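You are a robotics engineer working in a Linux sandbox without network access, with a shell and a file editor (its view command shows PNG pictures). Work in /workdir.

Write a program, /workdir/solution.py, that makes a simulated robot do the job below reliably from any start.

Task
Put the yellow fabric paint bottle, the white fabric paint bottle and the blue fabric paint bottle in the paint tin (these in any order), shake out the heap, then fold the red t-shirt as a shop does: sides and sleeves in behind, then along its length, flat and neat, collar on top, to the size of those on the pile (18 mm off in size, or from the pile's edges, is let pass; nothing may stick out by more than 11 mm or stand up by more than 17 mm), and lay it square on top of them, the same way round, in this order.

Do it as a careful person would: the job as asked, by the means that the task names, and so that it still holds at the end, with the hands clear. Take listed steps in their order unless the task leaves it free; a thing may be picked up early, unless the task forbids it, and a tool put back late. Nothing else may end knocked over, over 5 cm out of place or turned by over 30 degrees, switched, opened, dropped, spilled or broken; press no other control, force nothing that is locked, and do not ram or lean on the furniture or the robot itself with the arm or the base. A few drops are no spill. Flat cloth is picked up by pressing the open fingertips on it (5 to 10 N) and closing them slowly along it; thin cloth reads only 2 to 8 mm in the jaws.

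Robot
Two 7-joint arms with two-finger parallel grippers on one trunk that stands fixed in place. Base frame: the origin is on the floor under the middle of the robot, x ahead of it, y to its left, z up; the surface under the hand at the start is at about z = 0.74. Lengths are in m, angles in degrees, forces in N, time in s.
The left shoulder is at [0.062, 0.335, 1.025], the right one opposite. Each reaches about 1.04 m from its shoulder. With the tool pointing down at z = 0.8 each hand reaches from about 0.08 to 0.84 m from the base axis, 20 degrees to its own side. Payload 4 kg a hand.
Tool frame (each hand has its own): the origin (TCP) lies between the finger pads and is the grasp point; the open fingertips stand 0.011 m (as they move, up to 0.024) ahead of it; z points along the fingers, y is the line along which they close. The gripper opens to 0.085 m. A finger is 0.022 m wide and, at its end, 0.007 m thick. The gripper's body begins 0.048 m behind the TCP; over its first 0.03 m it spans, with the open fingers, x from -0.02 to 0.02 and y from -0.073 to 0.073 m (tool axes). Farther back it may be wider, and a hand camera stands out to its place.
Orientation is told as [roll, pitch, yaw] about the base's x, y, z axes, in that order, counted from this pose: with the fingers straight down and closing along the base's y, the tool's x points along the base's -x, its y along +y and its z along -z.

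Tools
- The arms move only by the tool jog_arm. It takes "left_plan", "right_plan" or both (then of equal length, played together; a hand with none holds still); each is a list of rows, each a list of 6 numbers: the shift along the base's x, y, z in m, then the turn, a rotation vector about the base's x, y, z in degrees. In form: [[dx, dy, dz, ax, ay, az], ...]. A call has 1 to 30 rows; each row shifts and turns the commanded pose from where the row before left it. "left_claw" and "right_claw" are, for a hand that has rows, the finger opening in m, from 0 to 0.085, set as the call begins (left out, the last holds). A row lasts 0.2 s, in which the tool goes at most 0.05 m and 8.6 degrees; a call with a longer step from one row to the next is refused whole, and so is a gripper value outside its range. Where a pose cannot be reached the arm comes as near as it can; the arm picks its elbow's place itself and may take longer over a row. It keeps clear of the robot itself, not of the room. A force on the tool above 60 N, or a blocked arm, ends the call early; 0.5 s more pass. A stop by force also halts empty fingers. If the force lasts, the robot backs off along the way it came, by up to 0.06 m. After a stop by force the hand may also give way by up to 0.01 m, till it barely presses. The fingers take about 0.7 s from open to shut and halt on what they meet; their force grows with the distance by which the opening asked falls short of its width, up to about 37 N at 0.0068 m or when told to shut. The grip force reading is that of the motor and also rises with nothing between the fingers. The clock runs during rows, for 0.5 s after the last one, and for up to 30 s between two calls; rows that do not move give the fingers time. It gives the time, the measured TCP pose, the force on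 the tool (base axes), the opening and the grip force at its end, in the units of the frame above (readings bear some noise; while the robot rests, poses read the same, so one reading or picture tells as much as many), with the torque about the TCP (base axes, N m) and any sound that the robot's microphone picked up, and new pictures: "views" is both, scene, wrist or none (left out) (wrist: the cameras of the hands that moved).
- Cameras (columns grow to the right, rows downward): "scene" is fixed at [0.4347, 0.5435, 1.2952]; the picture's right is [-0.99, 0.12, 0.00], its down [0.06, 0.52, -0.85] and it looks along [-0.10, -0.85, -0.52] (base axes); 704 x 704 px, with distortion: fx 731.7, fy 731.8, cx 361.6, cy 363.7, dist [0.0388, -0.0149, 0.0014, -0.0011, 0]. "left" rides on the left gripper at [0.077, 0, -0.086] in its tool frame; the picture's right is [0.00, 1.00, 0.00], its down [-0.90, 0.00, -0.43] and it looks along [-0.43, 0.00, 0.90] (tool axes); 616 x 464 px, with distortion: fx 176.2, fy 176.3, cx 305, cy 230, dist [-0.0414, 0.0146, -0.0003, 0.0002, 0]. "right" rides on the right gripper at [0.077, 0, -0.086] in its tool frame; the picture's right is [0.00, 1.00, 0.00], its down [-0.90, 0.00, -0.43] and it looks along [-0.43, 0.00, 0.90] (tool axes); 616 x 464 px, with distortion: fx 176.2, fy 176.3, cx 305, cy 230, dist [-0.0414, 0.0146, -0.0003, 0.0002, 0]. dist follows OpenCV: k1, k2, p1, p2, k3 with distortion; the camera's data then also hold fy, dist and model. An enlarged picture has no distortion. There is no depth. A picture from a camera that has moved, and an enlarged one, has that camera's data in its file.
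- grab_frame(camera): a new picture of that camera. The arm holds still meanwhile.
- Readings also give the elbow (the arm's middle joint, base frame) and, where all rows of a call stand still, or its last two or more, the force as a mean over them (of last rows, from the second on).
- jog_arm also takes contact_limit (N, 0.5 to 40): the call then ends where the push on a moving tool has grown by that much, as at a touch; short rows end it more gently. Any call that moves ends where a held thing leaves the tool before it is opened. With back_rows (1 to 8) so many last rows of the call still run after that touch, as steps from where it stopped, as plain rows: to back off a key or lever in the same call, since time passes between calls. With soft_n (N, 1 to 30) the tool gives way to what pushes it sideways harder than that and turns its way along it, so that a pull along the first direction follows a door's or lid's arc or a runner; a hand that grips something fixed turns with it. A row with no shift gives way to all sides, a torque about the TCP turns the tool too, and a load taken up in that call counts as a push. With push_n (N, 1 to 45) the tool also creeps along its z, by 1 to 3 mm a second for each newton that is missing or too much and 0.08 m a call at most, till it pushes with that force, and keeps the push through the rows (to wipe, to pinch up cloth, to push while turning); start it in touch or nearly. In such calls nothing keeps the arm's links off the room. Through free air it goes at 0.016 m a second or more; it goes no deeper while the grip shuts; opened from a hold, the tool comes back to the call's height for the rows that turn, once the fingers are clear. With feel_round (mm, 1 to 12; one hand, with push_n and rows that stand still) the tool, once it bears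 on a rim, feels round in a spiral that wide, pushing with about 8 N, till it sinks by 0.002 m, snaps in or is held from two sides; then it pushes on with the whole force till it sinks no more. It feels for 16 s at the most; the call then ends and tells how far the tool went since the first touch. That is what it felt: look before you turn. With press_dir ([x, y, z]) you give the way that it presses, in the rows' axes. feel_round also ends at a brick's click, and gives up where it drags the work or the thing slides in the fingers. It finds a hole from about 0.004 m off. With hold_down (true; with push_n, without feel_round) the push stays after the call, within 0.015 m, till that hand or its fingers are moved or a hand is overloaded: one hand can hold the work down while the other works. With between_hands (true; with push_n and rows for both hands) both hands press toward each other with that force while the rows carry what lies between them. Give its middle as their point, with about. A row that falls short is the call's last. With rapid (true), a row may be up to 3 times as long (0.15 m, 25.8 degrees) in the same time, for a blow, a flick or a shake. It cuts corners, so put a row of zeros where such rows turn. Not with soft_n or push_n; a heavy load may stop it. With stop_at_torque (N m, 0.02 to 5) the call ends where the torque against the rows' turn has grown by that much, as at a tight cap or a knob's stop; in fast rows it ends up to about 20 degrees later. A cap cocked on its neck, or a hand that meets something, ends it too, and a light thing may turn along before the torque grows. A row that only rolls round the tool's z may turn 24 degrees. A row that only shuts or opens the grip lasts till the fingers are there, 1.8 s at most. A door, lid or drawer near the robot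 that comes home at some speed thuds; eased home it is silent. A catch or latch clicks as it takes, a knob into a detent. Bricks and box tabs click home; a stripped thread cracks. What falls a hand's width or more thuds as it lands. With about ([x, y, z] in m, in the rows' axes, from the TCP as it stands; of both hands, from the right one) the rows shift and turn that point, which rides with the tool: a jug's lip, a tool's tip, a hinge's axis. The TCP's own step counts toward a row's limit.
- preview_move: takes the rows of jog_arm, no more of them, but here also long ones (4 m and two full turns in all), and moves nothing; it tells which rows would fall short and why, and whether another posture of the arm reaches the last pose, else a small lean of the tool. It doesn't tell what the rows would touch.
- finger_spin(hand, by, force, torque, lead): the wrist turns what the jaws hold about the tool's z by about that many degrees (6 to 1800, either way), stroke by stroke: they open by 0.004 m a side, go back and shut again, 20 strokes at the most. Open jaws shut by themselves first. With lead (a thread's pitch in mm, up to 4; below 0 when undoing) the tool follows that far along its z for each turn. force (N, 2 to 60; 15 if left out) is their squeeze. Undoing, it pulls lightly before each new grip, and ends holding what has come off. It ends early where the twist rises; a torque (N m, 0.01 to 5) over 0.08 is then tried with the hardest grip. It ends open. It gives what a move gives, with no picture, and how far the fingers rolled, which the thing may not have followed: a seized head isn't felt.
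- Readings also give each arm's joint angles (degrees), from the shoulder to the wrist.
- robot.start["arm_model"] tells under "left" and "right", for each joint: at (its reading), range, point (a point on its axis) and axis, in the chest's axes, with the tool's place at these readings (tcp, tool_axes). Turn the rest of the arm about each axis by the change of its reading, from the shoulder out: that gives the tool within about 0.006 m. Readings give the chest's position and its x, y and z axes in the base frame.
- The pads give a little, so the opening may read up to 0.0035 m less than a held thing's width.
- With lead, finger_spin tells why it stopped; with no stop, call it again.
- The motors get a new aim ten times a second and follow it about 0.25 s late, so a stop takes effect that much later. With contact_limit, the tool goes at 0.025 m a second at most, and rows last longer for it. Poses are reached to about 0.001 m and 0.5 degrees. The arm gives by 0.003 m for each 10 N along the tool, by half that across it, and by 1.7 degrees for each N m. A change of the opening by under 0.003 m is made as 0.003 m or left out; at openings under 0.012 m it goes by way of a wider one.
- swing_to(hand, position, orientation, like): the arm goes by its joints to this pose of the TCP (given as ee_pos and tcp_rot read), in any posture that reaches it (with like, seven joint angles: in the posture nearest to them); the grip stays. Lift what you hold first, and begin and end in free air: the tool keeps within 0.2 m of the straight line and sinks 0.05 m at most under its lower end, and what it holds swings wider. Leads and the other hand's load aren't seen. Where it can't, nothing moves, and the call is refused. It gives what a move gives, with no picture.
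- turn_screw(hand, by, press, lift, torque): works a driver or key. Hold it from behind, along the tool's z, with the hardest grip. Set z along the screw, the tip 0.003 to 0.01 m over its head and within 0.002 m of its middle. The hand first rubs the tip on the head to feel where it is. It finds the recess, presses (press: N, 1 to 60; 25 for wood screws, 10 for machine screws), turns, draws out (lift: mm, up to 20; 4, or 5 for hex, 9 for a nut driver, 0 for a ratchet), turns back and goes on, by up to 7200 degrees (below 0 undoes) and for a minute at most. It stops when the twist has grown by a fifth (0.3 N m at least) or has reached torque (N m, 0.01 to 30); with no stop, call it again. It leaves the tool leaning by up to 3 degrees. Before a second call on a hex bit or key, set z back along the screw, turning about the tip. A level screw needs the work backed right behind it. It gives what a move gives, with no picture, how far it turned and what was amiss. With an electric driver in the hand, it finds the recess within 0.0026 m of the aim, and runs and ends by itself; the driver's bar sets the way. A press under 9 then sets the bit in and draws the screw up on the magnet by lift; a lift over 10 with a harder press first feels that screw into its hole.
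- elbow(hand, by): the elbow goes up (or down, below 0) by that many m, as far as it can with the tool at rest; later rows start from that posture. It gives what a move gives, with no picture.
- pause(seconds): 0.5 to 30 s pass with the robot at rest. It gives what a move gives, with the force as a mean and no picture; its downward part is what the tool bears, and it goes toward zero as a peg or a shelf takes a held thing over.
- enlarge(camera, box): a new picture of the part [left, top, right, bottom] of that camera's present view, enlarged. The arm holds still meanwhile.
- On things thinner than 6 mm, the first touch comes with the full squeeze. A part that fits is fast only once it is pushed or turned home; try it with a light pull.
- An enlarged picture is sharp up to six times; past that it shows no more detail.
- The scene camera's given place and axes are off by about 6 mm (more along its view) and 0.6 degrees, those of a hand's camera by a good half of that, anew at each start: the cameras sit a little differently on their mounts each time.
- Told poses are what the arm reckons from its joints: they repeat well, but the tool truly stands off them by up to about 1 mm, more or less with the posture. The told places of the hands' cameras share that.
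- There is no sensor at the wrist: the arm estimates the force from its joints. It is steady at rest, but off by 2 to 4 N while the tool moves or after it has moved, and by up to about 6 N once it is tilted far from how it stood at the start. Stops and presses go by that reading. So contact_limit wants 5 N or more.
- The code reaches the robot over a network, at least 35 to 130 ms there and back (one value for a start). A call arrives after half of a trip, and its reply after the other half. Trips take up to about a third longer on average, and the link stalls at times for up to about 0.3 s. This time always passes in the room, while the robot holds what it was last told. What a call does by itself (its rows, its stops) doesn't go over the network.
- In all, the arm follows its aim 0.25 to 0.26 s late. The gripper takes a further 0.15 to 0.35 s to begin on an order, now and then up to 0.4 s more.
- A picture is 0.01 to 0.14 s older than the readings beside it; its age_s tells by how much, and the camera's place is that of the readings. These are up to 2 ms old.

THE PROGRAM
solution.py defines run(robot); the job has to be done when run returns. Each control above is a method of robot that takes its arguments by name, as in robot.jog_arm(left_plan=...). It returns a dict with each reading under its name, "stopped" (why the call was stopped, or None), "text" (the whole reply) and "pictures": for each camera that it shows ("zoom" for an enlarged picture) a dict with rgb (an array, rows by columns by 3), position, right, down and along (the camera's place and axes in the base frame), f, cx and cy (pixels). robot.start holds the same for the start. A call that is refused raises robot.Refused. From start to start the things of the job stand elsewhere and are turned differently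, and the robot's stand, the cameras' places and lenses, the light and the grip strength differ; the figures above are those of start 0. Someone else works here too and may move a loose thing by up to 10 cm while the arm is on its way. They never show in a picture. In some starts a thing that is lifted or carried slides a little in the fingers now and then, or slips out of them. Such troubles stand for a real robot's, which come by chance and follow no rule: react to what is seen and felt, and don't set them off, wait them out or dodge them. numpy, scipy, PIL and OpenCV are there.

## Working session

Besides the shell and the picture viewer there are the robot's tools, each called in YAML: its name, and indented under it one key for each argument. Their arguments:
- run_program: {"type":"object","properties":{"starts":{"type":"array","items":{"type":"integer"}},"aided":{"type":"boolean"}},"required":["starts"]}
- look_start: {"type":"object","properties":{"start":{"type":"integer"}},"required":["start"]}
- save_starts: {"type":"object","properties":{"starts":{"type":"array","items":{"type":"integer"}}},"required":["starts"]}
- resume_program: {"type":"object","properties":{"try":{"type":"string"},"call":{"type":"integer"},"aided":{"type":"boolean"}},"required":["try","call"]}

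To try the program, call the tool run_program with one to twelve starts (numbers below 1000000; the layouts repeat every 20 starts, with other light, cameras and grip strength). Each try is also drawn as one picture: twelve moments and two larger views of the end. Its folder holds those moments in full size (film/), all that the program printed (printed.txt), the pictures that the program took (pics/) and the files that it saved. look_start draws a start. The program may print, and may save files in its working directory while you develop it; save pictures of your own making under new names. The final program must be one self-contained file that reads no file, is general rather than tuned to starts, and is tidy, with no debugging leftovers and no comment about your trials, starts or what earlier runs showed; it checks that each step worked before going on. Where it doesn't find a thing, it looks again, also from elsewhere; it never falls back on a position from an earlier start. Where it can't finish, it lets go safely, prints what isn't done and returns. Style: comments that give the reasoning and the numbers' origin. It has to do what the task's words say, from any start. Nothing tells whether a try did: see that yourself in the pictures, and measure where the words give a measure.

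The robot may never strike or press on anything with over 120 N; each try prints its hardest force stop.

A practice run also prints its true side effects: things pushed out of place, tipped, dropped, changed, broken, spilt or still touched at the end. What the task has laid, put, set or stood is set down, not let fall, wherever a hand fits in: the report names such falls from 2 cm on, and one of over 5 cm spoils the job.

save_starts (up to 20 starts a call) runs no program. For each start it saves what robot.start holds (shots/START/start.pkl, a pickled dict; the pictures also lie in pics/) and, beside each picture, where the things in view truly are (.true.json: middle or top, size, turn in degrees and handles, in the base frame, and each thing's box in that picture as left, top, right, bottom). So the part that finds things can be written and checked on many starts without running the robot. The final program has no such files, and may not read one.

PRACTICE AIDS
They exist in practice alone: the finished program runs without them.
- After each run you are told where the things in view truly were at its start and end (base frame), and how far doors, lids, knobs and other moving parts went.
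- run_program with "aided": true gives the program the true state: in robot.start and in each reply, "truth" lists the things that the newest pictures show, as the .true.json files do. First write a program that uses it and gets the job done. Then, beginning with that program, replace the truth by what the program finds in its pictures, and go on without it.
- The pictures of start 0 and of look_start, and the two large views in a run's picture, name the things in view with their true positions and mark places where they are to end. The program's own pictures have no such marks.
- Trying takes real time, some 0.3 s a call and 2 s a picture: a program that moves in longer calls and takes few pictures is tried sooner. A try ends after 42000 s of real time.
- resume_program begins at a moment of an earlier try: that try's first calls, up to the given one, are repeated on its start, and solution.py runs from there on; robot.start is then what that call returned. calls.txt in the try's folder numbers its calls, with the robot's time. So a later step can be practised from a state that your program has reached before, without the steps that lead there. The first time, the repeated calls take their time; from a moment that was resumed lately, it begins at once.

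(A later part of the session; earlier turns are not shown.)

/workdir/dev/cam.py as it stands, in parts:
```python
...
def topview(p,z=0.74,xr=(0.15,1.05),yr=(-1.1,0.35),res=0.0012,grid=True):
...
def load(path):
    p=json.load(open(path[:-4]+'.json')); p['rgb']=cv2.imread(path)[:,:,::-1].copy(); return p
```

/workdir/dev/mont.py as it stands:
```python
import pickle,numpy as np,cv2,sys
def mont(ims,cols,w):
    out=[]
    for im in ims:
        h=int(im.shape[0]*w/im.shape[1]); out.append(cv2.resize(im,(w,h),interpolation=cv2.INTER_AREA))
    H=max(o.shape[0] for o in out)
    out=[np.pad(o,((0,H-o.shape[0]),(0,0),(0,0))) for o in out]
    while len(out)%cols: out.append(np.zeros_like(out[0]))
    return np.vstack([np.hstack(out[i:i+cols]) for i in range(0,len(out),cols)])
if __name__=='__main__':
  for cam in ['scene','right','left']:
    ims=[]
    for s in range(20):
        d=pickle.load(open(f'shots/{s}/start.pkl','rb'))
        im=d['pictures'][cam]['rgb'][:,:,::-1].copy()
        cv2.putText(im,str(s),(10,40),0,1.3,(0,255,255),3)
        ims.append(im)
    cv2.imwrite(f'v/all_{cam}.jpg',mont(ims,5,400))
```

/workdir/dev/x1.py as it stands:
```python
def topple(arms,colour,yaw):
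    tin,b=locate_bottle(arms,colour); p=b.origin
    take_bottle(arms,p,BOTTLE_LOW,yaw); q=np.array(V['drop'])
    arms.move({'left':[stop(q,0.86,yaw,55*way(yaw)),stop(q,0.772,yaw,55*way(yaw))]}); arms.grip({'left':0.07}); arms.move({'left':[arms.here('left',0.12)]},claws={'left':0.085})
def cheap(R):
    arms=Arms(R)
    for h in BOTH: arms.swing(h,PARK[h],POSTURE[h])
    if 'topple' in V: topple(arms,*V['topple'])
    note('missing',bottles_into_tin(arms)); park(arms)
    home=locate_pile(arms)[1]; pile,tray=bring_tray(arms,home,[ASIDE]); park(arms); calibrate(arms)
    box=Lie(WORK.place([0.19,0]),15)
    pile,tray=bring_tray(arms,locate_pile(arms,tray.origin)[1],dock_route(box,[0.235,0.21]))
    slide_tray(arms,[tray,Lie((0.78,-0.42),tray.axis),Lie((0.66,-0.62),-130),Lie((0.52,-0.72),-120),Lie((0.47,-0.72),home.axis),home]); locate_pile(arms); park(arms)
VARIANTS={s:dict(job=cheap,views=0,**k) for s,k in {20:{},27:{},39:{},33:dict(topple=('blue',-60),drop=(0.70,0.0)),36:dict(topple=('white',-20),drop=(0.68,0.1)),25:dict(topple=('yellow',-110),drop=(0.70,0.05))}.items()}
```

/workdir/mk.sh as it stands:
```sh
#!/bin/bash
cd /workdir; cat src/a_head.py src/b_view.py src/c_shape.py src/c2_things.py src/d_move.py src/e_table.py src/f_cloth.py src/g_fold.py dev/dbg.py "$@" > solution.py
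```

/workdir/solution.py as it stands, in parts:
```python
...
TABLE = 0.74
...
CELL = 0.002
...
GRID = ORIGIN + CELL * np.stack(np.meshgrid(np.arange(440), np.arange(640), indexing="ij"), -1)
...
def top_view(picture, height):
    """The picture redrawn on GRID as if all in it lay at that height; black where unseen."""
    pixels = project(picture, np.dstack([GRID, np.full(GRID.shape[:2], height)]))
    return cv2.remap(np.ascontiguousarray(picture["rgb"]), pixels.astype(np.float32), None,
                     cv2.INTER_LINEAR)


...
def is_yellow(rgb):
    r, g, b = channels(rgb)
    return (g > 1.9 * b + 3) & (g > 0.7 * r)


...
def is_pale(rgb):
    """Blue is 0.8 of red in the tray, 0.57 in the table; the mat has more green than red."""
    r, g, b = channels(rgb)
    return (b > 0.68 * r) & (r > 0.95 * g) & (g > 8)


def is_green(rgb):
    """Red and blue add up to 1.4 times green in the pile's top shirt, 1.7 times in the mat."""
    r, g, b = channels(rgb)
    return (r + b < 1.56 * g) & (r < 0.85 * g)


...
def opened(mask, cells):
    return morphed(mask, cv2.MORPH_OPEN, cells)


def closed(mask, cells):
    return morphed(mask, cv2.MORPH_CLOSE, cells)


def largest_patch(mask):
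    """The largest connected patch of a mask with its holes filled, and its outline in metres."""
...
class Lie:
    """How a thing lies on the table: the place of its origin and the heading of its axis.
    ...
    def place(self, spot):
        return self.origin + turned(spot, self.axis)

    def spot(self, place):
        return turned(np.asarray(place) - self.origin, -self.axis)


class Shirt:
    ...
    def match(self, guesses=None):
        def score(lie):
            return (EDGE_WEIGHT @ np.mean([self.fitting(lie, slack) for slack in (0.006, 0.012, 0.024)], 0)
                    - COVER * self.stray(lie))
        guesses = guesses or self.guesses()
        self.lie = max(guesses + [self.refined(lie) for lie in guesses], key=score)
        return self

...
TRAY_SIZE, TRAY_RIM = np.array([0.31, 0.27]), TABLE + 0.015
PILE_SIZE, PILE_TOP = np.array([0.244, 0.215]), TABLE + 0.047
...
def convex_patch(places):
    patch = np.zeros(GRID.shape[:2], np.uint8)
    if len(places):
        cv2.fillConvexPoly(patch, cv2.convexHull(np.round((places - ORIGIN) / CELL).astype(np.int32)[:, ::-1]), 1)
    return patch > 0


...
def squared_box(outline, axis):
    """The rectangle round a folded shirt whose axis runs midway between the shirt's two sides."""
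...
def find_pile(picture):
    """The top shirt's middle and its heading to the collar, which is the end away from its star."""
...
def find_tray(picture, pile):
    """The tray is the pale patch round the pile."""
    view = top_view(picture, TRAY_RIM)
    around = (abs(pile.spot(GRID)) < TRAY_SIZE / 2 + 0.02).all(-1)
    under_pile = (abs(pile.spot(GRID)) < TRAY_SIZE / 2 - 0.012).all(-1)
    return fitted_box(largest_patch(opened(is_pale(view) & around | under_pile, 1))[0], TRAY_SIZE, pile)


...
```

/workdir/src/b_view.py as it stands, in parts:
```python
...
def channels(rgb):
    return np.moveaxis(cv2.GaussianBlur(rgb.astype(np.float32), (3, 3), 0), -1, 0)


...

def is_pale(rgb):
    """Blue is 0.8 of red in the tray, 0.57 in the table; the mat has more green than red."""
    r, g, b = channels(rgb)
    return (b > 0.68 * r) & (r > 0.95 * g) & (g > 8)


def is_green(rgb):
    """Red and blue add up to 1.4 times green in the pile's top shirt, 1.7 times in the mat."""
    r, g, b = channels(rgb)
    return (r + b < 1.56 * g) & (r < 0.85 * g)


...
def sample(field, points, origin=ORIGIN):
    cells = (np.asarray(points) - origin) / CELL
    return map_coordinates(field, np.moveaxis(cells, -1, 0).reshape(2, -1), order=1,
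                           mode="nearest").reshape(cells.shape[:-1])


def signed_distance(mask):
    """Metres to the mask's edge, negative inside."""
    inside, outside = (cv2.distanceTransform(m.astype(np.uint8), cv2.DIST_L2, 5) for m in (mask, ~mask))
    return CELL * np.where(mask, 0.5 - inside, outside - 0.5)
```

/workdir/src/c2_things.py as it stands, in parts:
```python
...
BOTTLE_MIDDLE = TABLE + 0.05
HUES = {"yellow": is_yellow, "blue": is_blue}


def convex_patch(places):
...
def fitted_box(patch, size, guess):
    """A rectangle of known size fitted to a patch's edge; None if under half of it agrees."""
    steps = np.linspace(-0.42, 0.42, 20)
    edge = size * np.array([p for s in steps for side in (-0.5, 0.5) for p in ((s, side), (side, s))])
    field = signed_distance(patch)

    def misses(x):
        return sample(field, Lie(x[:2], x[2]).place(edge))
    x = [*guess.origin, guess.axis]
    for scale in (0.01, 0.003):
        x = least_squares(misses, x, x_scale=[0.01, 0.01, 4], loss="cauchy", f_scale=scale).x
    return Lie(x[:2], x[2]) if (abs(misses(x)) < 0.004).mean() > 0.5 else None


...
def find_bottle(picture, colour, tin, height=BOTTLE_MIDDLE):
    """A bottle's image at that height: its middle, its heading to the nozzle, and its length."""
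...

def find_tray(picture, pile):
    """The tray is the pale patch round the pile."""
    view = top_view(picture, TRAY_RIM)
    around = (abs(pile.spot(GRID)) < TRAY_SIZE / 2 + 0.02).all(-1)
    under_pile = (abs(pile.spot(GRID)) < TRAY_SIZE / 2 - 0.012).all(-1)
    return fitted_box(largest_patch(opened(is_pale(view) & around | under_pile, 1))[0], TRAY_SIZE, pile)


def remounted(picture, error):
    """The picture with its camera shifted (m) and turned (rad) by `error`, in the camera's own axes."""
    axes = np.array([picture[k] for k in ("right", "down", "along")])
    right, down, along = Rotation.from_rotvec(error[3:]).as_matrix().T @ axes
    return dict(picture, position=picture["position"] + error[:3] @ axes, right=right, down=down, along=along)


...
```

```bash
cd /workdir; ls runs/012_start36/pics | tail -30 | tr '\n' ' '; grep -v '^[0-9]* [a-z]' runs/012_start36/log.txt | cut -c1-160 | head -70; cat dev/m.py dev/cam.py dev/ds.py dev/crop.py
```

```text
140_zoom.json 140_zoom.png 147_zoom.json 147_zoom.png 149_zoom.json 149_zoom.png 158_zoom.json 158_zoom.png 160_zoom.json 160_zoom.png 163_zoom.json 163_zoom.png 165_zoom.json 165_zoom.png 172_zoom.json 172_zoom.png 174_zoom.json 174_zoom.png 183_zoom.json 183_zoom.png 186_zoom.json 186_zoom.png 188_zoom.json 188_zoom.png 191_zoom.json 191_zoom.png 193_zoom.json 193_zoom.png 195_zoom.json 195_zoom.png       shirt [[0.547, -0.365, 0.742], [0.471, -0.383, 0.741], [0.449, -0.262, 0.741], [0.527, -0.433, 0.743]] [0.375, -0.307, 0.741] 0.17 0.867
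      true paint tin [0.346, -0.051] -118.0
VARIANT {'job': <function cheap at 0x7f897c484860>, 'views': 0, 'topple': ('white', -20), 'drop': (0.68, 0.1)}
locate white (([ 0.348, -0.051]), 62, ([0.652, 0.082]))
bottle white (([0.67 , 0.104]), 162) 0.07
locate white (([ 0.349, -0.051]), 62, ([0.653, 0.081]))
bottle white (([0.67 , 0.104]), 162) 0.072
locate white (([ 0.348, -0.051]), 62, ([0.654, 0.08 ]))
bottle white (([0.67 , 0.104]), 162) 0.07
locate white (([ 0.348, -0.051]), 62, ([0.652, 0.081]))
bottle white (([0.67 , 0.104]), 162) 0.072
locate white (([ 0.347, -0.051]), 62, ([0.653, 0.081]))
bottle white (([0.671, 0.104]), 162) 0.072
locate white (([ 0.349, -0.051]), 63, ([0.654, 0.08 ]))
bottle white (([0.67 , 0.104]), 162) 0.07
locate white (([ 0.347, -0.051]), 63, ([0.653, 0.08 ]))
bottle white (([0.67 , 0.104]), 159) 0.07
locate white (([ 0.347, -0.051]), 62, ([0.652, 0.082]))
bottle white (([0.671, 0.104]), 162) 0.072
locate yellow (([ 0.346, -0.052]), 62, ([0.494, 0.061]))
bottle yellow (([0.491, 0.059]), -90) 0.03
again [0.492 0.063]
SLIPPED
locate yellow (([ 0.347, -0.051]), 63, ([0.419, 0.096]))
bottle yellow (([0.414, 0.102]), 151) 0.068
locate yellow (([ 0.346, -0.051]), 61, ([0.423, 0.098]))
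bottle yellow (([0.42 , 0.099]), 0) 0.03
again [0.42 0.1 ]
tin [ 0.346 -0.051] 61 None
locate yellow (([ 0.346, -0.052]), 62, ([ 0.367, -0.017]))
locate blue (([ 0.346, -0.051]), 62, ([0.586, 0.035]))
bottle blue (([0.583, 0.034]), -90) 0.03
again [0.585 0.038]
tin [ 0.346 -0.051] 62 None
locate blue (([ 0.346, -0.052]), 62, ([ 0.328, -0.087]))
missing ['white']
      true folded green t-shirt [0.404, -0.723] -90.0
      true shirt tray [0.407, -0.723] -90.0
Traceback (most recent call last):
  File "solution.py", line 1317, in run
    try: (V.get('job') or job)(R)
         ~~~~~~~~~~~~~~~~~~~~~^^^
  File "solution.py", line 1328, in cheap
    home=locate_pile(arms)[1]; pile,tray=bring_tray(arms,home,[ASIDE]); park(arms); calibrate(arms)
         ~~~~~~~~~~~^^^^^^
  File "solution.py", line 786, in locate_pile
    raise Stuck("the pile is not to be seen")
<run_path>.Stuck: the pile is not to be seen

import sys,cv2,numpy as np,os
sys.path.insert(0,os.path.dirname(__file__))
from mont import mont
out,cols,w=sys.argv[1],int(sys.argv[2]),int(sys.argv[3])
ims=[]
for f in sys.argv[4:]:
    im=cv2.imread(f); cv2.putText(im,'/'.join(f.split('/')[-3:]).replace('pics/','').replace('.png',''),(5,20),0,0.6,(0,255,255),2); ims.append(im)
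cv2.imwrite(out,mont(ims,cols,w),[1,88])
import numpy as np,cv2,pickle,json
def project(p,P):
    P=np.asarray(P,float)-np.asarray(p['position'])
    z=P@np.asarray(p['along']); zz=np.where(z>1e-3,z,1e-3)
    x=P@np.asarray(p['right'])/zz; y=P@np.asarray(p['down'])/zz
    d=p.get('dist')
    bad=z<=1e-3
    if d is not None and len(d):
        k1,k2,p1,p2,k3=d; r2=x*x+y*y; bad=bad|(r2>6)
        f=1+k1*r2+k2*r2*r2+k3*r2**3
        x,y=x*f+2*p1*x*y+p2*(r2+2*x*x),y*f+p1*(r2+2*y*y)+2*p2*x*y
    uv=np.stack([p['cx']+p['f']*x,p['cy']+p.get('fy',p['f'])*y],-1)
    uv[bad]=-1e4
    return uv
def topview(p,z=0.74,xr=(0.15,1.05),yr=(-1.1,0.35),res=0.0012,grid=True):
    xs=np.arange(xr[1],xr[0],-res); ys=np.arange(yr[1],yr[0],-res)
    X,Y=np.meshgrid(xs,ys,indexing='ij')
    uv=project(p,np.stack([X,Y,np.full_like(X,z)],-1)).astype(np.float32)
    im=cv2.remap(np.ascontiguousarray(p['rgb'][:,:,::-1]),uv[...,0],uv[...,1],cv2.INTER_CUBIC)
    if grid:
        for x in np.arange(np.ceil(xr[0]*10),xr[1]*10):
            for y in np.arange(np.ceil(yr[0]*10),yr[1]*10):
                c=(int((yr[1]-y/10)/res),int((xr[1]-x/10)/res)); cv2.drawMarker(im,c,(255,255,0),0,6,1)
            cv2.putText(im,'%.1f'%(x/10),(2,int((xr[1]-x/10)/res)),0,0.4,(255,255,0),1)
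        for y in np.arange(np.ceil(yr[0]*10),yr[1]*10):
            cv2.putText(im,'%.1f'%(y/10),(int((yr[1]-y/10)/res)-12,12),0,0.4,(255,255,0),1)
    return im
def load(path):
    p=json.load(open(path[:-4]+'.json')); p['rgb']=cv2.imread(path)[:,:,::-1].copy(); return p
"""dataset of survey pictures with the true corners"""
import glob,json,re,ast,pickle,sys
def items(pat):
    out=[]
    for d in sorted(glob.glob('/workdir/runs/'+pat)):
        try: L=open(d+'/log.txt').read().split('\n')
        except: continue
        Z=sorted(glob.glob(d+'/pics/*_zoom.json')); k=0; sh=None; op=''
        for i,l in enumerate(L):
            if l.startswith('      shirt'): sh=l
            if l.startswith('OP'): op=l[:8]
            if re.match(r'\d+ enlarge',l):
                s=L[i+1] if L[i+1].startswith('      shirt') else sh
                if k<len(Z):
                    j=json.load(open(Z[k]))
                    m=re.match(r'\s+shirt (\[\[.*\]\]) (\[.*?\]) (\S+) (\S+)',s or '')
                    if m and 'right' in l and j['f']<350 and j['position'][2]>1.2:
                        out.append(dict(f=Z[k][:-4]+'png',corners=ast.literal_eval(m[1]),neck=ast.literal_eval(m[2]),open=float(m[3]),top=float(m[4]),op=op,next=L[i+1+(s is L[i+1])][:12]))
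                k+=1
    return out
if __name__=='__main__':
    for t in items(sys.argv[1]): print(t['f'][14:],t['open'],t['top'],t['op'],'|',t['next'])
"""crop.py out cols width file:x,y,half ... : rectified crops about a table point"""
import sys; sys.path.insert(0,'/workdir/dev')
from cam import *; from mont import mont
ims=[]; W=int(sys.argv[3])
for a in sys.argv[4:]:
    f,b=a.split(':'); x,y,h,*z=map(float,b.split(','))
    im=topview(load(f),z[0] if z else 0.745,(x-h,x+h),(y-h,y+h),2*h/W); cv2.putText(im,f.split('/')[1][2:]+'/'+f.split('/')[-1][:-4],(30,35),0,0.6,(0,255,255),2); ims.append(im)
cv2.imwrite(sys.argv[1],mont(ims,int(sys.argv[2]),W),[1,88])
```

```bash
cd /workdir; python3 dev/m.py v/a.jpg 3 520 runs/012_start36/pics/{186,188,191}_zoom.png; cat > /tmp/q1.py <<'E'
import sys; sys.path[:0]=['/workdir','/workdir/dev']
import solution as so, numpy as np, cv2
from solution import *
from cam import load
for n in (186,188,191):
    p=load(f'/workdir/runs/012_start36/pics/{n}_zoom.png')
    view=top_view(p,PILE_TOP); outline = largest_patch(opened(closed(is_green(view), 1), 2))[1]
    patch=convex_patch(outline); star=GRID[is_yellow(view)&patch]
    print(n,len(star),patch.sum()*CELL**2/PILE_SIZE.prod(), find_pile(p))
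    pile=find_pile(p)
    if pile: print(find_tray(p,pile))
    cv2.imwrite(f'/workdir/v/m{n}.png',np.hstack([view[:300,:350,::-1],np.dstack([is_green(view),is_yellow(view),is_pale(view)])[:300,:350].astype(np.uint8)*255]))
E
python3 /tmp/q1.py
```

```text
186 843 0.8478841021730842 <solution.Lie object at 0x7f97e40feb10>
None
188 829 0.8571101791841402 <solution.Lie object at 0x7f97e32f8710>
None
191 835 0.8470453678993518 <solution.Lie object at 0x7f97e32f87d0>
None
```

```bash
cd /workdir; python3 dev/m.py v/a.jpg 2 700 runs/012_start36/pics/186_zoom.png v/m186.png runs/012_start36/pics/191_zoom.png v/m191.png
```

```text
(no output)
```

View /workdir/v/a.jpg

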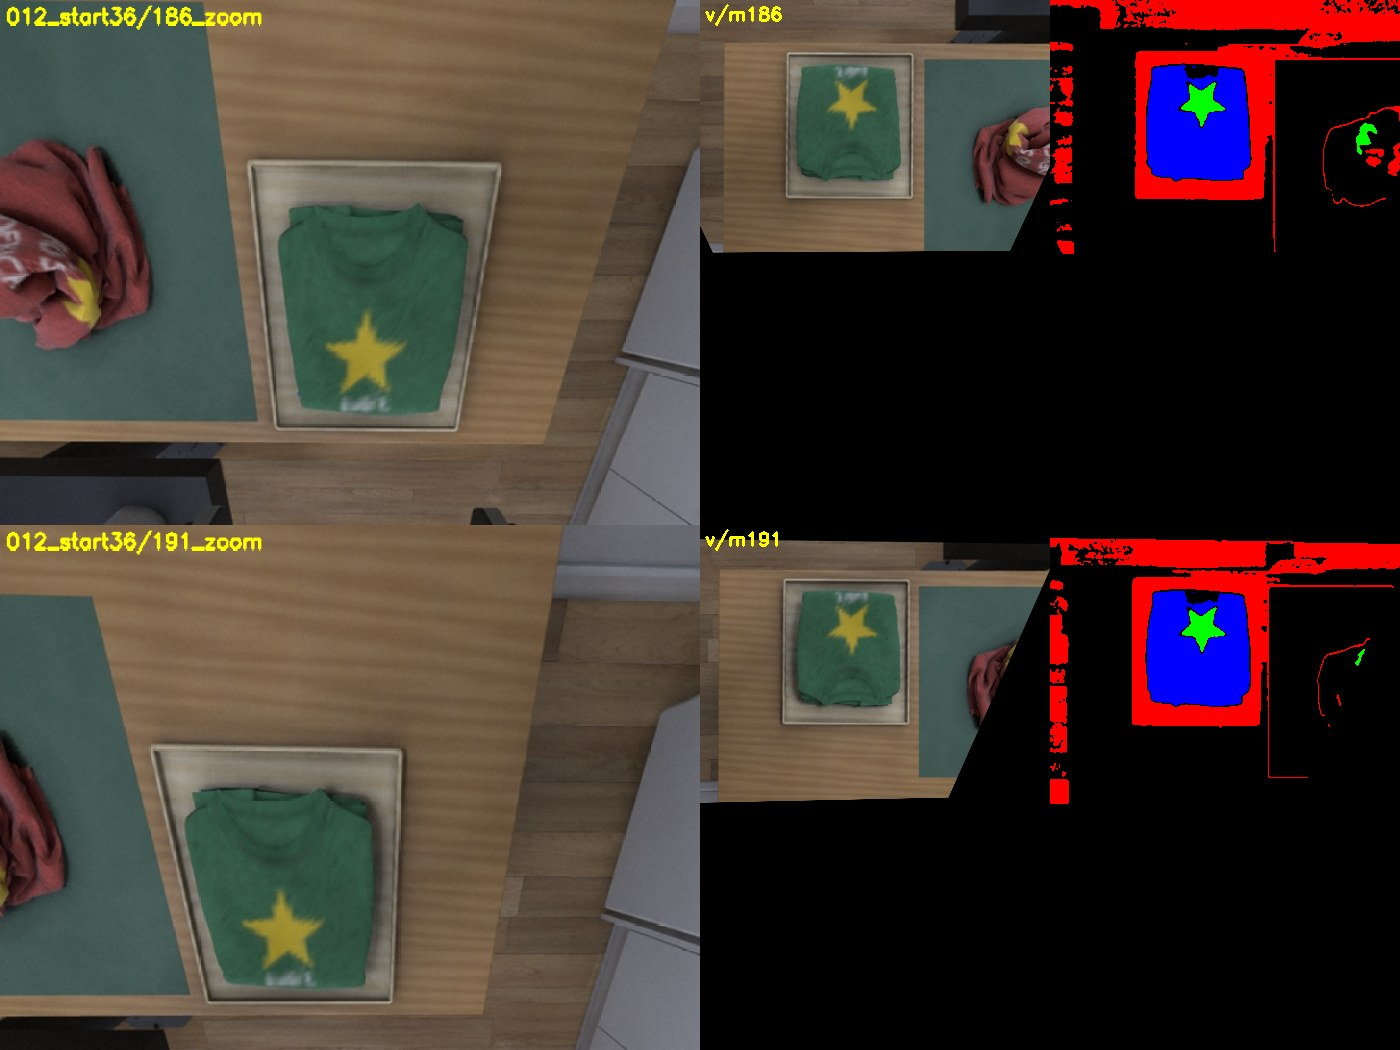

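```bash
cd /workdir; ls shots | tr '\n' ' '; python3 - <<'E'
import json,glob
for s in sorted(glob.glob('shots/*'),key=lambda s:int(s.split('/')[1])):
    T={}
    for f in glob.glob(s+'/pics/*.true.json')+glob.glob(s+'/*.true.json'):
        j=json.load(open(f))
        for t in (j if isinstance(j,list) else j.get('things',[])): T[t['name']]=t
    print(s,[(n[:12],T[n].get('size'),T[n].get('centre',[0,0,0])[2]) for n in T if 'tray' in n or 'green t' in n or 'tin' in n])
E
cat runs/012_start36/pics/186_zoom.json; ls runs/012_start36; tail -30 runs/012_start36/printed.txt
```

```text
0 1 10 11 12 13 14 15 16 17 18 19 2 3 4 5 6 7 8 9 shots/0 [('paint tin', [0.14, 0.09, 0.035], 0.757)]
shots/1 [('paint tin', [0.134, 0.084], 0), ('folded green', [0.215, 0.244, 0.021], 0.777), ('shirt tray', [0.27, 0.31, 0.015], 0.747)]
shots/2 [('paint tin', [0.14, 0.09, 0.035], 0.757)]
shots/3 [('paint tin', [0.14, 0.09, 0.035], 0.757)]
shots/4 [('paint tin', [0.14, 0.09, 0.035], 0.757)]
shots/5 [('paint tin', [0.14, 0.09, 0.035], 0.757)]
shots/6 [('paint tin', [0.14, 0.09, 0.035], 0.757), ('folded green', [0.215, 0.244, 0.021], 0.777), ('shirt tray', [0.27, 0.31, 0.015], 0.747)]
shots/7 [('paint tin', [0.14, 0.09, 0.035], 0.757), ('folded green', [0.215, 0.244, 0.021], 0.777), ('shirt tray', [0.27, 0.31, 0.015], 0.747)]
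shots/8 [('paint tin', [0.14, 0.09, 0.035], 0.757), ('folded green', [0.215, 0.244, 0.021], 0.777)]
shots/9 [('paint tin', [0.14, 0.09, 0.035], 0.757), ('folded green', [0.215, 0.244, 0.021], 0.777), ('shirt tray', [0.27, 0.31, 0.015], 0.747)]
shots/10 [('paint tin', [0.14, 0.09, 0.035], 0.757), ('folded green', [0.215, 0.244, 0.021], 0.777)]
shots/11 [('paint tin', [0.14, 0.09, 0.035], 0.757)]
shots/12 [('paint tin', [0.14, 0.09, 0.035], 0.757)]
shots/13 [('paint tin', [0.14, 0.09, 0.035], 0.757), ('folded green', [0.215, 0.244, 0.021], 0.777), ('shirt tray', [0.27, 0.31, 0.015], 0.747)]
shots/14 [('paint tin', [0.134, 0.084], 0)]
shots/15 [('paint tin', [0.14, 0.09, 0.035], 0.757)]
shots/16 [('paint tin', [0.14, 0.09, 0.035], 0.757)]
shots/17 [('paint tin', [0.14, 0.09, 0.035], 0.757), ('folded green', [0.215, 0.244, 0.021], 0.777), ('shirt tray', [0.27, 0.31, 0.015], 0.747)]
shots/18 [('paint tin', [0.14, 0.09, 0.035], 0.757), ('folded green', [0.215, 0.244, 0.021], 0.777), ('shirt tray', [0.27, 0.31, 0.015], 0.747)]
shots/19 [('paint tin', [0.14, 0.09, 0.035], 0.757)]
{"position": [0.4382, -0.7, 1.1908], "right": [0.0048, -1.0, 0.0023], "down": [-0.9039, -0.0033, 0.4278], "along": [-0.4276, -0.004, -0.904], "f": 278.9, "cx": 309.8, "cy": 388.6, "age_s": 0.025}calls.txt
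film
film.png
log.txt
pics
printed.txt
solution.py
```

```bash
cd /workdir; cat > /tmp/q1.py <<'E'
import sys,glob,json,re; sys.path[:0]=['/workdir','/workdir/dev']
import solution as so, numpy as np, cv2
from solution import *
from cam import load
for f in sorted(glob.glob('/workdir/runs/012*/pics/*_zoom.png')):
    p=load(f)
    if p['position'][1]>-0.2 or p['position'][2]>1.21: continue
    view=top_view(p,PILE_TOP); outline = largest_patch(opened(closed(is_green(view), 1), 2))[1]
    pile=find_pile(p)
    if not pile: continue
    ps=squared_box(outline,pile.axis)[1]
    view = top_view(p, TRAY_RIM)
    around = (abs(pile.spot(GRID)) < TRAY_SIZE / 2 + 0.02).all(-1)
    under_pile = (abs(pile.spot(GRID)) < TRAY_SIZE / 2 - 0.03).all(-1)
    patch,o=largest_patch(opened(is_pale(view) & around | under_pile, 1))
    sp=pile.spot(o); e=[np.median(sp[(abs(sp[:,1-k])<0.1)&(s*sp[:,k]>0.1),k]) for k in(0,1) for s in(-1,1)]
    t=find_tray(p,pile)
    print(f[14:],np.round(p['position'],3),pile.origin.round(3),round(pile.axis,1),ps.round(3),np.round(e,3),np.round([e[1]-e[0],e[3]-e[2]],3),t and (t.origin.round(3),round(t.axis,1)))
E
python3 /tmp/q1.py; grep -h 'true \(folded\|shirt\)' runs/012_start{20,36}/log.txt | head -30; grep -h mount runs/012*/log.txt
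```

```text
012_start20/pics/084_zoom.png [ 0.439 -0.7    1.191] [ 0.393 -0.674] -1.3 [0.223 0.201] [-0.173  0.156 -0.133  0.135] [0.33  0.268] (array([ 0.395, -0.673]), np.float64(-1.7))
012_start20/pics/094_zoom.png [ 0.387 -0.862  1.192] [ 0.38  -0.864] 0.6 [0.223 0.2  ] [-0.174  0.158 -0.154  0.152] [0.332 0.305] None
012_start20/pics/096_zoom.png [ 0.44  -0.7    1.191] [ 0.383 -0.86 ] 1.6 [0.226 0.203] [-0.156  0.155 -0.154  0.141] [0.311 0.295] (array([ 0.383, -0.879]), np.float64(0.5))
012_start20/pics/104_zoom.png [ 0.388 -0.862  1.193] [ 0.378 -0.864] 0.6 [0.223 0.2  ] [-0.174  0.16  -0.154  0.154] [0.334 0.307] None
012_start20/pics/106_zoom.png [ 0.439 -0.701  1.191] [ 0.38  -0.859] 1.5 [0.225 0.201] [-0.155  0.158 -0.154  0.142] [0.313 0.295] (array([ 0.383, -0.878]), np.float64(0.7))
012_start20/pics/116_zoom.png [ 0.378 -0.872  1.194] [ 0.378 -0.864] 0.6 [0.223 0.2  ] [-0.174  0.16  -0.154  0.154] [0.334 0.308] None
012_start20/pics/119_zoom.png [ 0.439 -0.701  1.189] [ 0.38  -0.858] 1.7 [0.226 0.202] [-0.154  0.158 -0.154  0.139] [0.311 0.293] (array([ 0.383, -0.859]), np.float64(0.2))
012_start20/pics/129_zoom.png [ 0.747 -0.263  1.201] [ 0.766 -0.252] -163.8 [0.226 0.201] [-0.146  0.161 -0.135  0.135] [0.307 0.27 ] (array([ 0.759, -0.255]), np.float64(-165.1))
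012_start20/pics/140_zoom.png [ 0.438 -0.7    1.191] [ 0.385 -0.672] -0.7 [0.223 0.201] [-0.17   0.159 -0.132  0.136] [0.329 0.268] (array([ 0.39 , -0.671]), np.float64(-1.8))
012_start25/pics/226_zoom.png [ 0.439 -0.701  1.191] [ 0.425 -0.754] -1.7 [0.227 0.204] [-0.152  0.158 -0.133  0.141] [0.31  0.274] (array([ 0.428, -0.752]), np.float64(-3.3))
012_start25/pics/235_zoom.png [ 0.389 -0.862  1.193] [ 0.382 -0.864] -0.1 [0.226 0.202] [-0.152  0.158 -0.134  0.142] [0.31  0.276] (array([ 0.385, -0.861]), np.float64(-0.9))
012_start25/pics/244_zoom.png [ 0.384 -0.861  1.19 ] [ 0.382 -0.864] -0.1 [0.226 0.202] [-0.154  0.158 -0.134  0.14 ] [0.312 0.274] (array([ 0.385, -0.861]), np.float64(-1.2))
012_start25/pics/255_zoom.png [ 0.748 -0.264  1.202] [ 0.767 -0.257] -164.4 [0.229 0.205] [-0.15   0.16  -0.134  0.136] [0.309 0.27 ] (array([ 0.762, -0.259]), np.float64(-165.4))
012_start25/pics/264_zoom.png [ 0.438 -0.701  1.191] [ 0.422 -0.75 ] -2.0 [0.228 0.204] [-0.151  0.158 -0.133  0.141] [0.31  0.274] (array([ 0.426, -0.748]), np.float64(-3.8))
012_start27/pics/084_zoom.png [ 0.44  -0.702  1.19 ] [ 0.436 -0.668] -4.9 [0.228 0.204] [-0.153  0.158 -0.132  0.138] [0.311 0.271] (array([ 0.439, -0.666]), np.float64(-5.9))
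012_start27/pics/094_zoom.png [ 0.389 -0.861  1.193] [ 0.384 -0.865] 0.6 [0.227 0.204] [-0.162  0.158 -0.141  0.137] [0.32  0.278] (array([ 0.388, -0.863]), np.float64(-0.9))
012_start27/pics/105_zoom.png [ 0.386 -0.861  1.191] [ 0.384 -0.865] 0.6 [0.227 0.204] [-0.164  0.158 -0.145  0.137] [0.322 0.282] (array([ 0.388, -0.863]), np.float64(-0.8))
012_start27/pics/116_zoom.png [ 0.751 -0.264  1.199] [ 0.77  -0.255] -163.7 [0.229 0.205] [-0.15   0.161 -0.133  0.136] [0.311 0.269] (array([ 0.764, -0.258]), np.float64(-165.1))
012_start27/pics/127_zoom.png [ 0.44 -0.7   1.19] [ 0.435 -0.665] -4.8 [0.228 0.204] [-0.153  0.158 -0.132  0.138] [0.311 0.271] (array([ 0.438, -0.662]), np.float64(-5.6))
012_start33/pics/165_zoom.png [ 0.44 -0.7   1.19] [ 0.433 -0.721] -7.1 [0.227 0.204] [-0.173  0.16  -0.134  0.15 ] [0.333 0.284] (array([ 0.438, -0.721]), np.float64(-8.1))
012_start33/pics/174_zoom.png [ 0.389 -0.864  1.191] [ 0.385 -0.865] 0.6 [0.225 0.204] [-0.174  0.161 -0.154  0.154] [0.335 0.307] None
012_start33/pics/176_zoom.png [ 0.441 -0.7    1.19 ] [ 0.388 -0.863] 2.2 [0.23  0.206] [-0.17   0.158 -0.154  0.154] [0.328 0.308] None
012_start33/pics/178_zoom.png [ 0.46  -0.55   1.191] [ 0.389 -0.863] 4.2 [0.236 0.21 ] [-0.158  0.157 -0.131  0.142] [0.315 0.273] (array([ 0.389, -0.855]), np.float64(-1.4))
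012_start33/pics/188_zoom.png [ 0.389 -0.854  1.191] [ 0.385 -0.866] 0.9 [0.226 0.204] [-0.174  0.161 -0.154  0.154] [0.335 0.308] None
012_start33/pics/190_zoom.png [ 0.44  -0.7    1.191] [ 0.388 -0.863] 2.2 [0.23  0.206] [-0.168  0.158 -0.154  0.154] [0.327 0.308] None
012_start33/pics/193_zoom.png [ 0.46  -0.55   1.191] [ 0.389 -0.864] 4.6 [0.237 0.209] [-0.158  0.157 -0.13   0.142] [0.315 0.272] (array([ 0.388, -0.855]), np.float64(-1.1))
012_start33/pics/203_zoom.png [ 0.748 -0.264  1.201] [ 0.768 -0.256] -164.3 [0.228 0.204] [-0.151  0.158 -0.149  0.14 ] [0.309 0.289] (array([ 0.765, -0.26 ]), np.float64(-165.6))
012_start33/pics/212_zoom.png [ 0.439 -0.7    1.191] [ 0.435 -0.728] -6.6 [0.227 0.204] [-0.168  0.16  -0.134  0.153] [0.328 0.287] (array([ 0.44 , -0.728]), np.float64(-7.7))
012_start36/pics/186_zoom.png [ 0.438 -0.7    1.191] [ 0.404 -0.725] 0.7 [0.231 0.206] [-0.157  0.162 -0.135  0.153] [0.319 0.289] None
012_start36/pics/188_zoom.png [ 0.46  -0.549  1.191] [ 0.405 -0.726] 1.4 [0.233 0.21 ] [-0.157  0.162 -0.138  0.145] [0.318 0.283] None
012_start36/pics/191_zoom.png [ 0.476 -0.818  1.193] [ 0.406 -0.724] 0.1 [0.23  0.206] [-0.166  0.16  -0.135  0.152] [0.326 0.287] None
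012_start39/pics/085_zoom.png [ 0.442 -0.7    1.19 ] [ 0.442 -0.718] -9.5 [0.229 0.204] [-0.157  0.16  -0.134  0.139] [0.316 0.273] (array([ 0.446, -0.716]), np.float64(-10.8))
012_start39/pics/095_zoom.png [ 0.389 -0.863  1.193] [ 0.384 -0.865] 0.7 [0.227 0.204] [-0.174  0.16  -0.154  0.143] [0.334 0.297] None
012_start39/pics/097_zoom.png [ 0.441 -0.7    1.19 ] [ 0.387 -0.863] 2.0 [0.229 0.206] [-0.156  0.157 -0.154  0.137] [0.313 0.291] (array([ 0.388, -0.86 ]), np.float64(-0.4))
012_start39/pics/108_zoom.png [ 0.387 -0.857  1.191] [ 0.384 -0.865] 0.7 [0.227 0.204] [-0.174  0.16  -0.154  0.142] [0.333 0.295] None
012_start39/pics/120_zoom.png [ 0.748 -0.263  1.201] [ 0.769 -0.256] -164.0 [0.229 0.205] [-0.151  0.16  -0.134  0.137] [0.311 0.271] (array([ 0.764, -0.258]), np.float64(-165.0))
012_start39/pics/129_zoom.png [ 0.44  -0.701  1.19 ] [ 0.442 -0.714] -9.4 [0.228 0.204] [-0.156  0.159 -0.134  0.139] [0.316 0.273] (array([ 0.446, -0.713]), np.float64(-10.6))
      true folded green t-shirt [0.397, -0.675] -91.0
      true shirt tray [0.401, -0.675] -92.0
      true folded green t-shirt [0.392, -0.675] -91.0
      true shirt tray [0.396, -0.674] -92.0
      true folded green t-shirt [0.387, -0.865] -89.0
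      true shirt tray [0.391, -0.865] -90.0
      true folded green t-shirt [0.384, -0.865] -89.0
      true shirt tray [0.389, -0.865] -90.0
      true folded green t-shirt [0.382, -0.865] -89.0
      true shirt tray [0.787, -0.377] 149.0
      true folded green t-shirt [0.79, -0.371] 150.0
      true shirt tray [0.764, -0.257] 105.0
      true folded green t-shirt [0.771, -0.255] 106.0
      true shirt tray [0.763, -0.257] 105.0
      true folded green t-shirt [0.769, -0.255] 106.0
      true shirt tray [0.473, -0.717] -98.0
      true folded green t-shirt [0.466, -0.716] -97.0
      true shirt tray [0.395, -0.672] -92.0
      true folded green t-shirt [0.388, -0.672] -91.0
      true shirt tray [0.396, -0.672] -92.0
      true folded green t-shirt [0.389, -0.672] -91.0
      true folded green t-shirt [0.404, -0.723] -90.0
      true shirt tray [0.407, -0.723] -90.0
mount [ 0.0019 -0.0033 -0.      0.0013  0.0006  0.0004]
mount [ 0.0028  0.001   0.0003  0.0051  0.0018 -0.0001]
mount [ 0.0041  0.0008  0.0006  0.0029 -0.0021  0.0003]
mount [-0.0025  0.0005  0.0005 -0.0002 -0.0045 -0.0019]
mount [ 0.0009 -0.0023  0.0105  0.001   0.0059 -0.    ]
```

```bash
cd /workdir; python3 - <<'E'
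import re
p='src/c2_things.py'; s=open(p).read()
a=s.index('def find_tray'); b=s.index('def remounted')
s=s[:a]+'''def find_tray(picture, guess):
    """The tray's rim is a pale line: the rectangle near `guess` that is brighter than what lies round it."""
    light = np.log(channels(top_view(picture, TRAY_RIM))[2] + 5)
    rim, around = ((TRAY_SIZE + more) * BOX_EDGE for more in (-0.004, 0.008))
    best = np.array([*guess.origin, guess.axis])
    for step, count in (([0.003, 0.003, 1], 7), ([0.001, 0.001, 0.25], 3)):
        tries = best + step * np.mgrid[(slice(-count, count + 1),) * 3].reshape(3, -1).T
        inner, outer = (sample(light, [Lie(x[:2], x[2]).place(line) for x in tries]) for line in (rim, around))
        contrast = np.clip(inner - outer, 0, 0.7).mean(1)
        best = tries[contrast.argmax()]
    return Lie(best[:2], best[2]) if contrast.max() > 0.2 else None


'''+s[b:]
s=s.replace('''    steps = np.linspace(-0.42, 0.42, 20)
    edge = size * np.array([p for s in steps for side in (-0.5, 0.5) for p in ((s, side), (side, s))])
    field = signed_distance(patch)
''','''    edge, field = size * BOX_EDGE, signed_distance(patch)
''')
s=s.replace('''HUES = {"yellow": is_yellow, "blue": is_blue}
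''','''HUES = {"yellow": is_yellow, "blue": is_blue}
BOX_EDGE = np.array([p for s in np.linspace(-0.42, 0.42, 20) for side in (-0.5, 0.5) for p in ((s, side), (side, s))])
''')
open(p,'w').write(s)
p='src/b_view.py'; s=open(p).read()
a=s.index('def is_pale'); b=s.index('def is_green')
s=s[:a]+s[b:]; open(p,'w').write(s)
E
./mk.sh dev/x1.py; cat > /tmp/q1.py <<'E'
import sys,glob,json,re,time; sys.path[:0]=['/workdir','/workdir/dev']
import solution as so, numpy as np, cv2
from solution import *
from cam import load
src=open('/workdir/src/c2_things.py').read(); a=src.index('def find_tray'); exec(src[a:src.index('def remounted')].replace('return Lie(best[:2], best[2]) if contrast.max() > 0.2 else None','return best,contrast.max(),np.median(contrast)'))
for f in sorted(glob.glob('/workdir/runs/012*/pics/*_zoom.png')):
    p=load(f)
    if p['position'][1]>-0.2 or p['position'][2]>1.21: continue
    pile=find_pile(p)
    if not pile: continue
    t0=time.time(); b,c,m=find_tray(p,pile); w=find_tray(p,Lie(pile.origin+[0.04,0.04],pile.axis))[1]
    print(f[14:],pile.origin.round(3),round(pile.axis,1),b.round(3),pile.spot(b[:2]).round(3),round(b[2]-pile.axis,1),round(c,2),round(w,2),round(time.time()-t0,2))
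E
python3 /tmp/q1.py
```

```text
012_start20/pics/084_zoom.png [ 0.393 -0.674] -1.3 [ 0.394 -0.671 -1.756] [0.001 0.003] -0.5 0.35 0.1 0.2
012_start20/pics/094_zoom.png [ 0.38  -0.864] 0.6 [ 0.383 -0.862 -0.151] [0.003 0.002] -0.8 0.33 0.09 0.2
012_start20/pics/096_zoom.png [ 0.383 -0.86 ] 1.6 [ 0.383 -0.861 -0.149] [-0.    -0.001] -1.8 0.39 0.07 0.2
012_start20/pics/104_zoom.png [ 0.378 -0.864] 0.6 [ 0.383 -0.862 -0.155] [0.005 0.002] -0.8 0.33 0.09 0.2
012_start20/pics/106_zoom.png [ 0.38  -0.859] 1.5 [ 0.383 -0.86  -0.245] [ 0.003 -0.001] -1.8 0.36 0.1 0.2
012_start20/pics/116_zoom.png [ 0.378 -0.864] 0.6 [ 0.383 -0.862 -0.156] [0.005 0.002] -0.8 0.32 0.1 0.2
012_start20/pics/119_zoom.png [ 0.38  -0.858] 1.7 [ 0.383 -0.86  -0.25 ] [ 0.003 -0.002] -2.0 0.38 0.09 0.2
012_start20/pics/129_zoom.png [ 0.766 -0.252] -163.8 [   0.758   -0.255 -165.087] [0.009 0.001] -1.2 0.34 0.13 0.2
012_start20/pics/140_zoom.png [ 0.385 -0.672] -0.7 [ 0.388 -0.669 -1.726] [0.003 0.003] -1.0 0.37 0.12 0.2
012_start25/pics/226_zoom.png [ 0.425 -0.754] -1.7 [ 0.428 -0.752 -3.229] [0.003 0.002] -1.5 0.46 0.13 0.2
012_start25/pics/235_zoom.png [ 0.382 -0.864] -0.1 [ 0.385 -0.861 -1.148] [0.003 0.003] -1.0 0.44 0.11 0.21
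012_start25/pics/244_zoom.png [ 0.382 -0.864] -0.1 [ 0.385 -0.861 -1.063] [0.003 0.003] -1.0 0.43 0.11 0.21
012_start25/pics/255_zoom.png [ 0.767 -0.257] -164.4 [   0.762   -0.259 -165.376] [0.005 0.001] -1.0 0.5 0.11 0.2
012_start25/pics/264_zoom.png [ 0.422 -0.75 ] -2.0 [ 0.426 -0.748 -3.531] [0.004 0.002] -1.5 0.46 0.15 0.2
012_start27/pics/084_zoom.png [ 0.436 -0.668] -4.9 [ 0.439 -0.666 -5.912] [0.003 0.002] -1.0 0.49 0.12 0.2
012_start27/pics/094_zoom.png [ 0.384 -0.865] 0.6 [ 0.388 -0.862 -0.693] [0.004 0.003] -1.2 0.42 0.1 0.2
012_start27/pics/105_zoom.png [ 0.384 -0.865] 0.6 [ 0.388 -0.862 -0.692] [0.004 0.003] -1.2 0.42 0.1 0.2
012_start27/pics/116_zoom.png [ 0.77  -0.255] -163.7 [   0.765   -0.258 -164.705] [0.006 0.001] -1.0 0.5 0.13 0.2
012_start27/pics/127_zoom.png [ 0.435 -0.665] -4.8 [ 0.438 -0.662 -5.802] [0.003 0.003] -1.0 0.5 0.13 0.2
012_start33/pics/165_zoom.png [ 0.433 -0.721] -7.1 [ 0.437 -0.72  -8.148] [0.004 0.001] -1.0 0.44 0.15 0.2
012_start33/pics/174_zoom.png [ 0.385 -0.865] 0.6 [ 0.389 -0.863 -0.134] [0.004 0.002] -0.8 0.41 0.13 0.2
012_start33/pics/176_zoom.png [ 0.388 -0.863] 2.2 [ 0.389 -0.863 -0.02 ] [ 0.001 -0.   ] -2.2 0.5 0.09 0.2
012_start33/pics/178_zoom.png [ 0.389 -0.863] 4.2 [ 0.389 -0.863 -0.086] [0. 0.] -4.2 0.46 0.12 0.2
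012_start33/pics/188_zoom.png [ 0.385 -0.866] 0.9 [ 0.389 -0.864  0.101] [0.004 0.002] -0.8 0.42 0.12 0.2
012_start33/pics/190_zoom.png [ 0.388 -0.863] 2.2 [ 0.389 -0.863 -0.09 ] [ 0.001 -0.   ] -2.2 0.5 0.08 0.2
012_start33/pics/193_zoom.png [ 0.389 -0.864] 4.6 [ 0.389 -0.863 -0.105] [0.    0.001] -4.8 0.46 0.12 0.19
012_start33/pics/203_zoom.png [ 0.768 -0.256] -164.3 [   0.764   -0.259 -165.527] [0.005 0.002] -1.2 0.45 0.08 0.19
012_start33/pics/212_zoom.png [ 0.435 -0.728] -6.6 [ 0.439 -0.727 -7.88 ] [0.004 0.001] -1.2 0.43 0.15 0.2
012_start36/pics/186_zoom.png [ 0.404 -0.725] 0.7 [ 0.409 -0.726 -0.35 ] [ 0.005 -0.001] -1.0 0.27 0.09 0.2
012_start36/pics/188_zoom.png [ 0.405 -0.726] 1.4 [ 0.41  -0.729 -0.13 ] [ 0.005 -0.003] -1.5 0.27 0.09 0.2
012_start36/pics/191_zoom.png [ 0.406 -0.724] 0.1 [ 0.409 -0.723 -0.157] [0.003 0.001] -0.2 0.33 0.1 0.2
012_start39/pics/085_zoom.png [ 0.442 -0.718] -9.5 [  0.446  -0.717 -10.52 ] [0.004 0.002] -1.0 0.44 0.1 0.2
012_start39/pics/095_zoom.png [ 0.384 -0.865] 0.7 [ 0.388 -0.862 -0.333] [0.004 0.003] -1.0 0.39 0.09 0.19
012_start39/pics/097_zoom.png [ 0.387 -0.863] 2.0 [ 0.388 -0.863  0.038] [ 0.001 -0.   ] -2.0 0.47 0.07 0.2
012_start39/pics/108_zoom.png [ 0.384 -0.865] 0.7 [ 0.388 -0.862 -0.318] [0.004 0.003] -1.0 0.4 0.1 0.2
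012_start39/pics/120_zoom.png [ 0.769 -0.256] -164.0 [   0.764   -0.259 -164.979] [0.006 0.002] -1.0 0.47 0.1 0.19
012_start39/pics/129_zoom.png [ 0.442 -0.714] -9.4 [  0.446  -0.713 -10.672] [0.004 0.002] -1.2 0.45 0.1 0.2
```

```bash
cd /workdir; sed -i 's/if contrast.max() > 0.2 else None/if contrast.max() > 0.18 else None/' src/c2_things.py; ./mk.sh dev/x1.py; grep -v '^[0-9]* [a-z]' runs/012_start25/log.txt | cut -c1-160 | head -50; cat > /tmp/q2.py <<'E'
import sys,glob,json,re,time; sys.path[:0]=['/workdir','/workdir/dev']
import solution as so, numpy as np, cv2
from solution import *
from cam import load,topview
from mont import mont
ims=[]
for S in (25,33,36):
    d=f'/workdir/runs/012_start{S}'; L=open(d+'/log.txt').read().split('\n'); Z=sorted(glob.glob(d+'/pics/*_zoom.png')); k=-1; last=None
    for l in L:
        if re.match(r'\d+ enlarge',l): k+=1
        m=re.match(r'bottle (\w+) \(\(\[(.*?)\]\), (\S+)\) (\S+)',l)
        if m and float(m[4])>0.04:
            x,y=map(float,m[2].split(','))
            if last and abs(last[0]-x)+abs(last[1]-y)<0.004: continue
            last=(x,y); p=load(Z[k]); b,ln=find_bottle(p,m[1],None,TABLE+0.018)
            im=topview(p,0.758,(x-.08,x+.08),(y-.08,y+.08),0.0004,False)
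            if b:
                P=lambda q:(int((y+.08-q[1])/.0004),int((x+.08-q[0])/.0004))
                cv2.arrowedLine(im,P(b.origin),P(b.place([0.04,0])),(0,0,255),1)
            cv2.putText(im,f'{S} {Z[k][-12:-9]} {ln:.3f}',(5,20),0,0.6,(0,255,255),2); ims.append(im)
cv2.imwrite('/workdir/v/a.jpg',mont(ims,4,400))
E
python3 /tmp/q2.py
```

```text
      shirt [[0.497, -0.43, 0.742], [0.468, -0.385, 0.742], [0.475, -0.252, 0.741], [0.548, -0.376, 0.745]] [0.492, -0.328, 0.798] 0.16 0.859
      true paint tin [0.344, 0.018] -112.0
VARIANT {'job': <function cheap at 0x7f5f238a0860>, 'views': 0, 'topple': ('yellow', -110), 'drop': (0.7, 0.05)}
locate white (([0.346, 0.015]), 68, ([ 0.504, -0.063]))
bottle white (([ 0.499, -0.062]), -90) 0.034
again [ 0.499 -0.061]
tin [0.346 0.015] 68 None
locate white (([0.346, 0.015]), 68, ([0.345, 0.027]))
locate yellow (([0.346, 0.015]), 69, ([0.725, 0.06 ]))
bottle yellow (([0.724, 0.066]), 74) 0.062
locate yellow (([0.346, 0.015]), 68, ([0.722, 0.055]))
bottle yellow (([0.72 , 0.062]), -180) 0.054
locate yellow (([0.348, 0.013]), 69, ([0.654, 0.034]))
bottle yellow (([0.656, 0.06 ]), -180) 0.054
locate yellow (([0.347, 0.013]), 67, ([0.654, 0.034]))
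bottle yellow (([0.656, 0.06 ]), -180) 0.054
locate yellow (([0.347, 0.013]), 68, ([0.656, 0.033]))
bottle yellow (([0.656, 0.06 ]), -180) 0.056
locate yellow (([0.347, 0.013]), 68, ([0.655, 0.034]))
bottle yellow (([0.656, 0.06 ]), -180) 0.056
locate yellow (([0.347, 0.013]), 68, ([0.654, 0.034]))
bottle yellow (([0.656, 0.06 ]), -180) 0.056
locate yellow (([0.347, 0.013]), 68, ([0.655, 0.034]))
bottle yellow (([0.656, 0.06 ]), -180) 0.054
locate blue (([0.346, 0.015]), 68, ([ 0.583, -0.014]))
bottle blue (([ 0.576, -0.012]), 90) 0.03
again [ 0.577 -0.01 ]
SLIPPED
locate blue (([0.346, 0.015]), 68, ([ 0.546, -0.053]))
bottle blue (([ 0.547, -0.055]), -117) 0.065
locate blue (([0.346, 0.015]), 68, ([ 0.545, -0.057]))
bottle blue (([ 0.546, -0.059]), 141) 0.066
locate blue (([0.346, 0.015]), 68, ([ 0.555, -0.068]))
bottle blue (([ 0.549, -0.066]), -90) 0.028
again [ 0.549 -0.066]
tin [0.346 0.015] 68 None
locate blue (([0.346, 0.015]), 68, ([ 0.334, -0.027]))
missing ['yellow']
      true folded green t-shirt [0.427, -0.756] -93.0
      true shirt tray [0.431, -0.756] -93.0
pile (([ 0.425 , -0.7545]), (-1.7)) (([ 0.4282, -0.7524]), (-3.3))
      true folded green t-shirt [0.425, -0.756] -93.0
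      true shirt tray [0.429, -0.756] -93.0
      true folded green t-shirt [0.384, -0.865] -90.0
      true shirt tray [0.388, -0.865] -91.0
pile (([ 0.3821, -0.8639]), (-0.1)) (([ 0.3852, -0.8612]), (-0.9))
mount [ 0.0028  0.001   0.0003  0.0051  0.0018 -0.0001]
pile (([ 0.383, -0.867]), (0.0)) (([ 0.3866, -0.8649]), (-1.0))
      true folded green t-shirt [0.382, -0.865] -90.0
      true shirt tray [0.386, -0.864] -91.0
```

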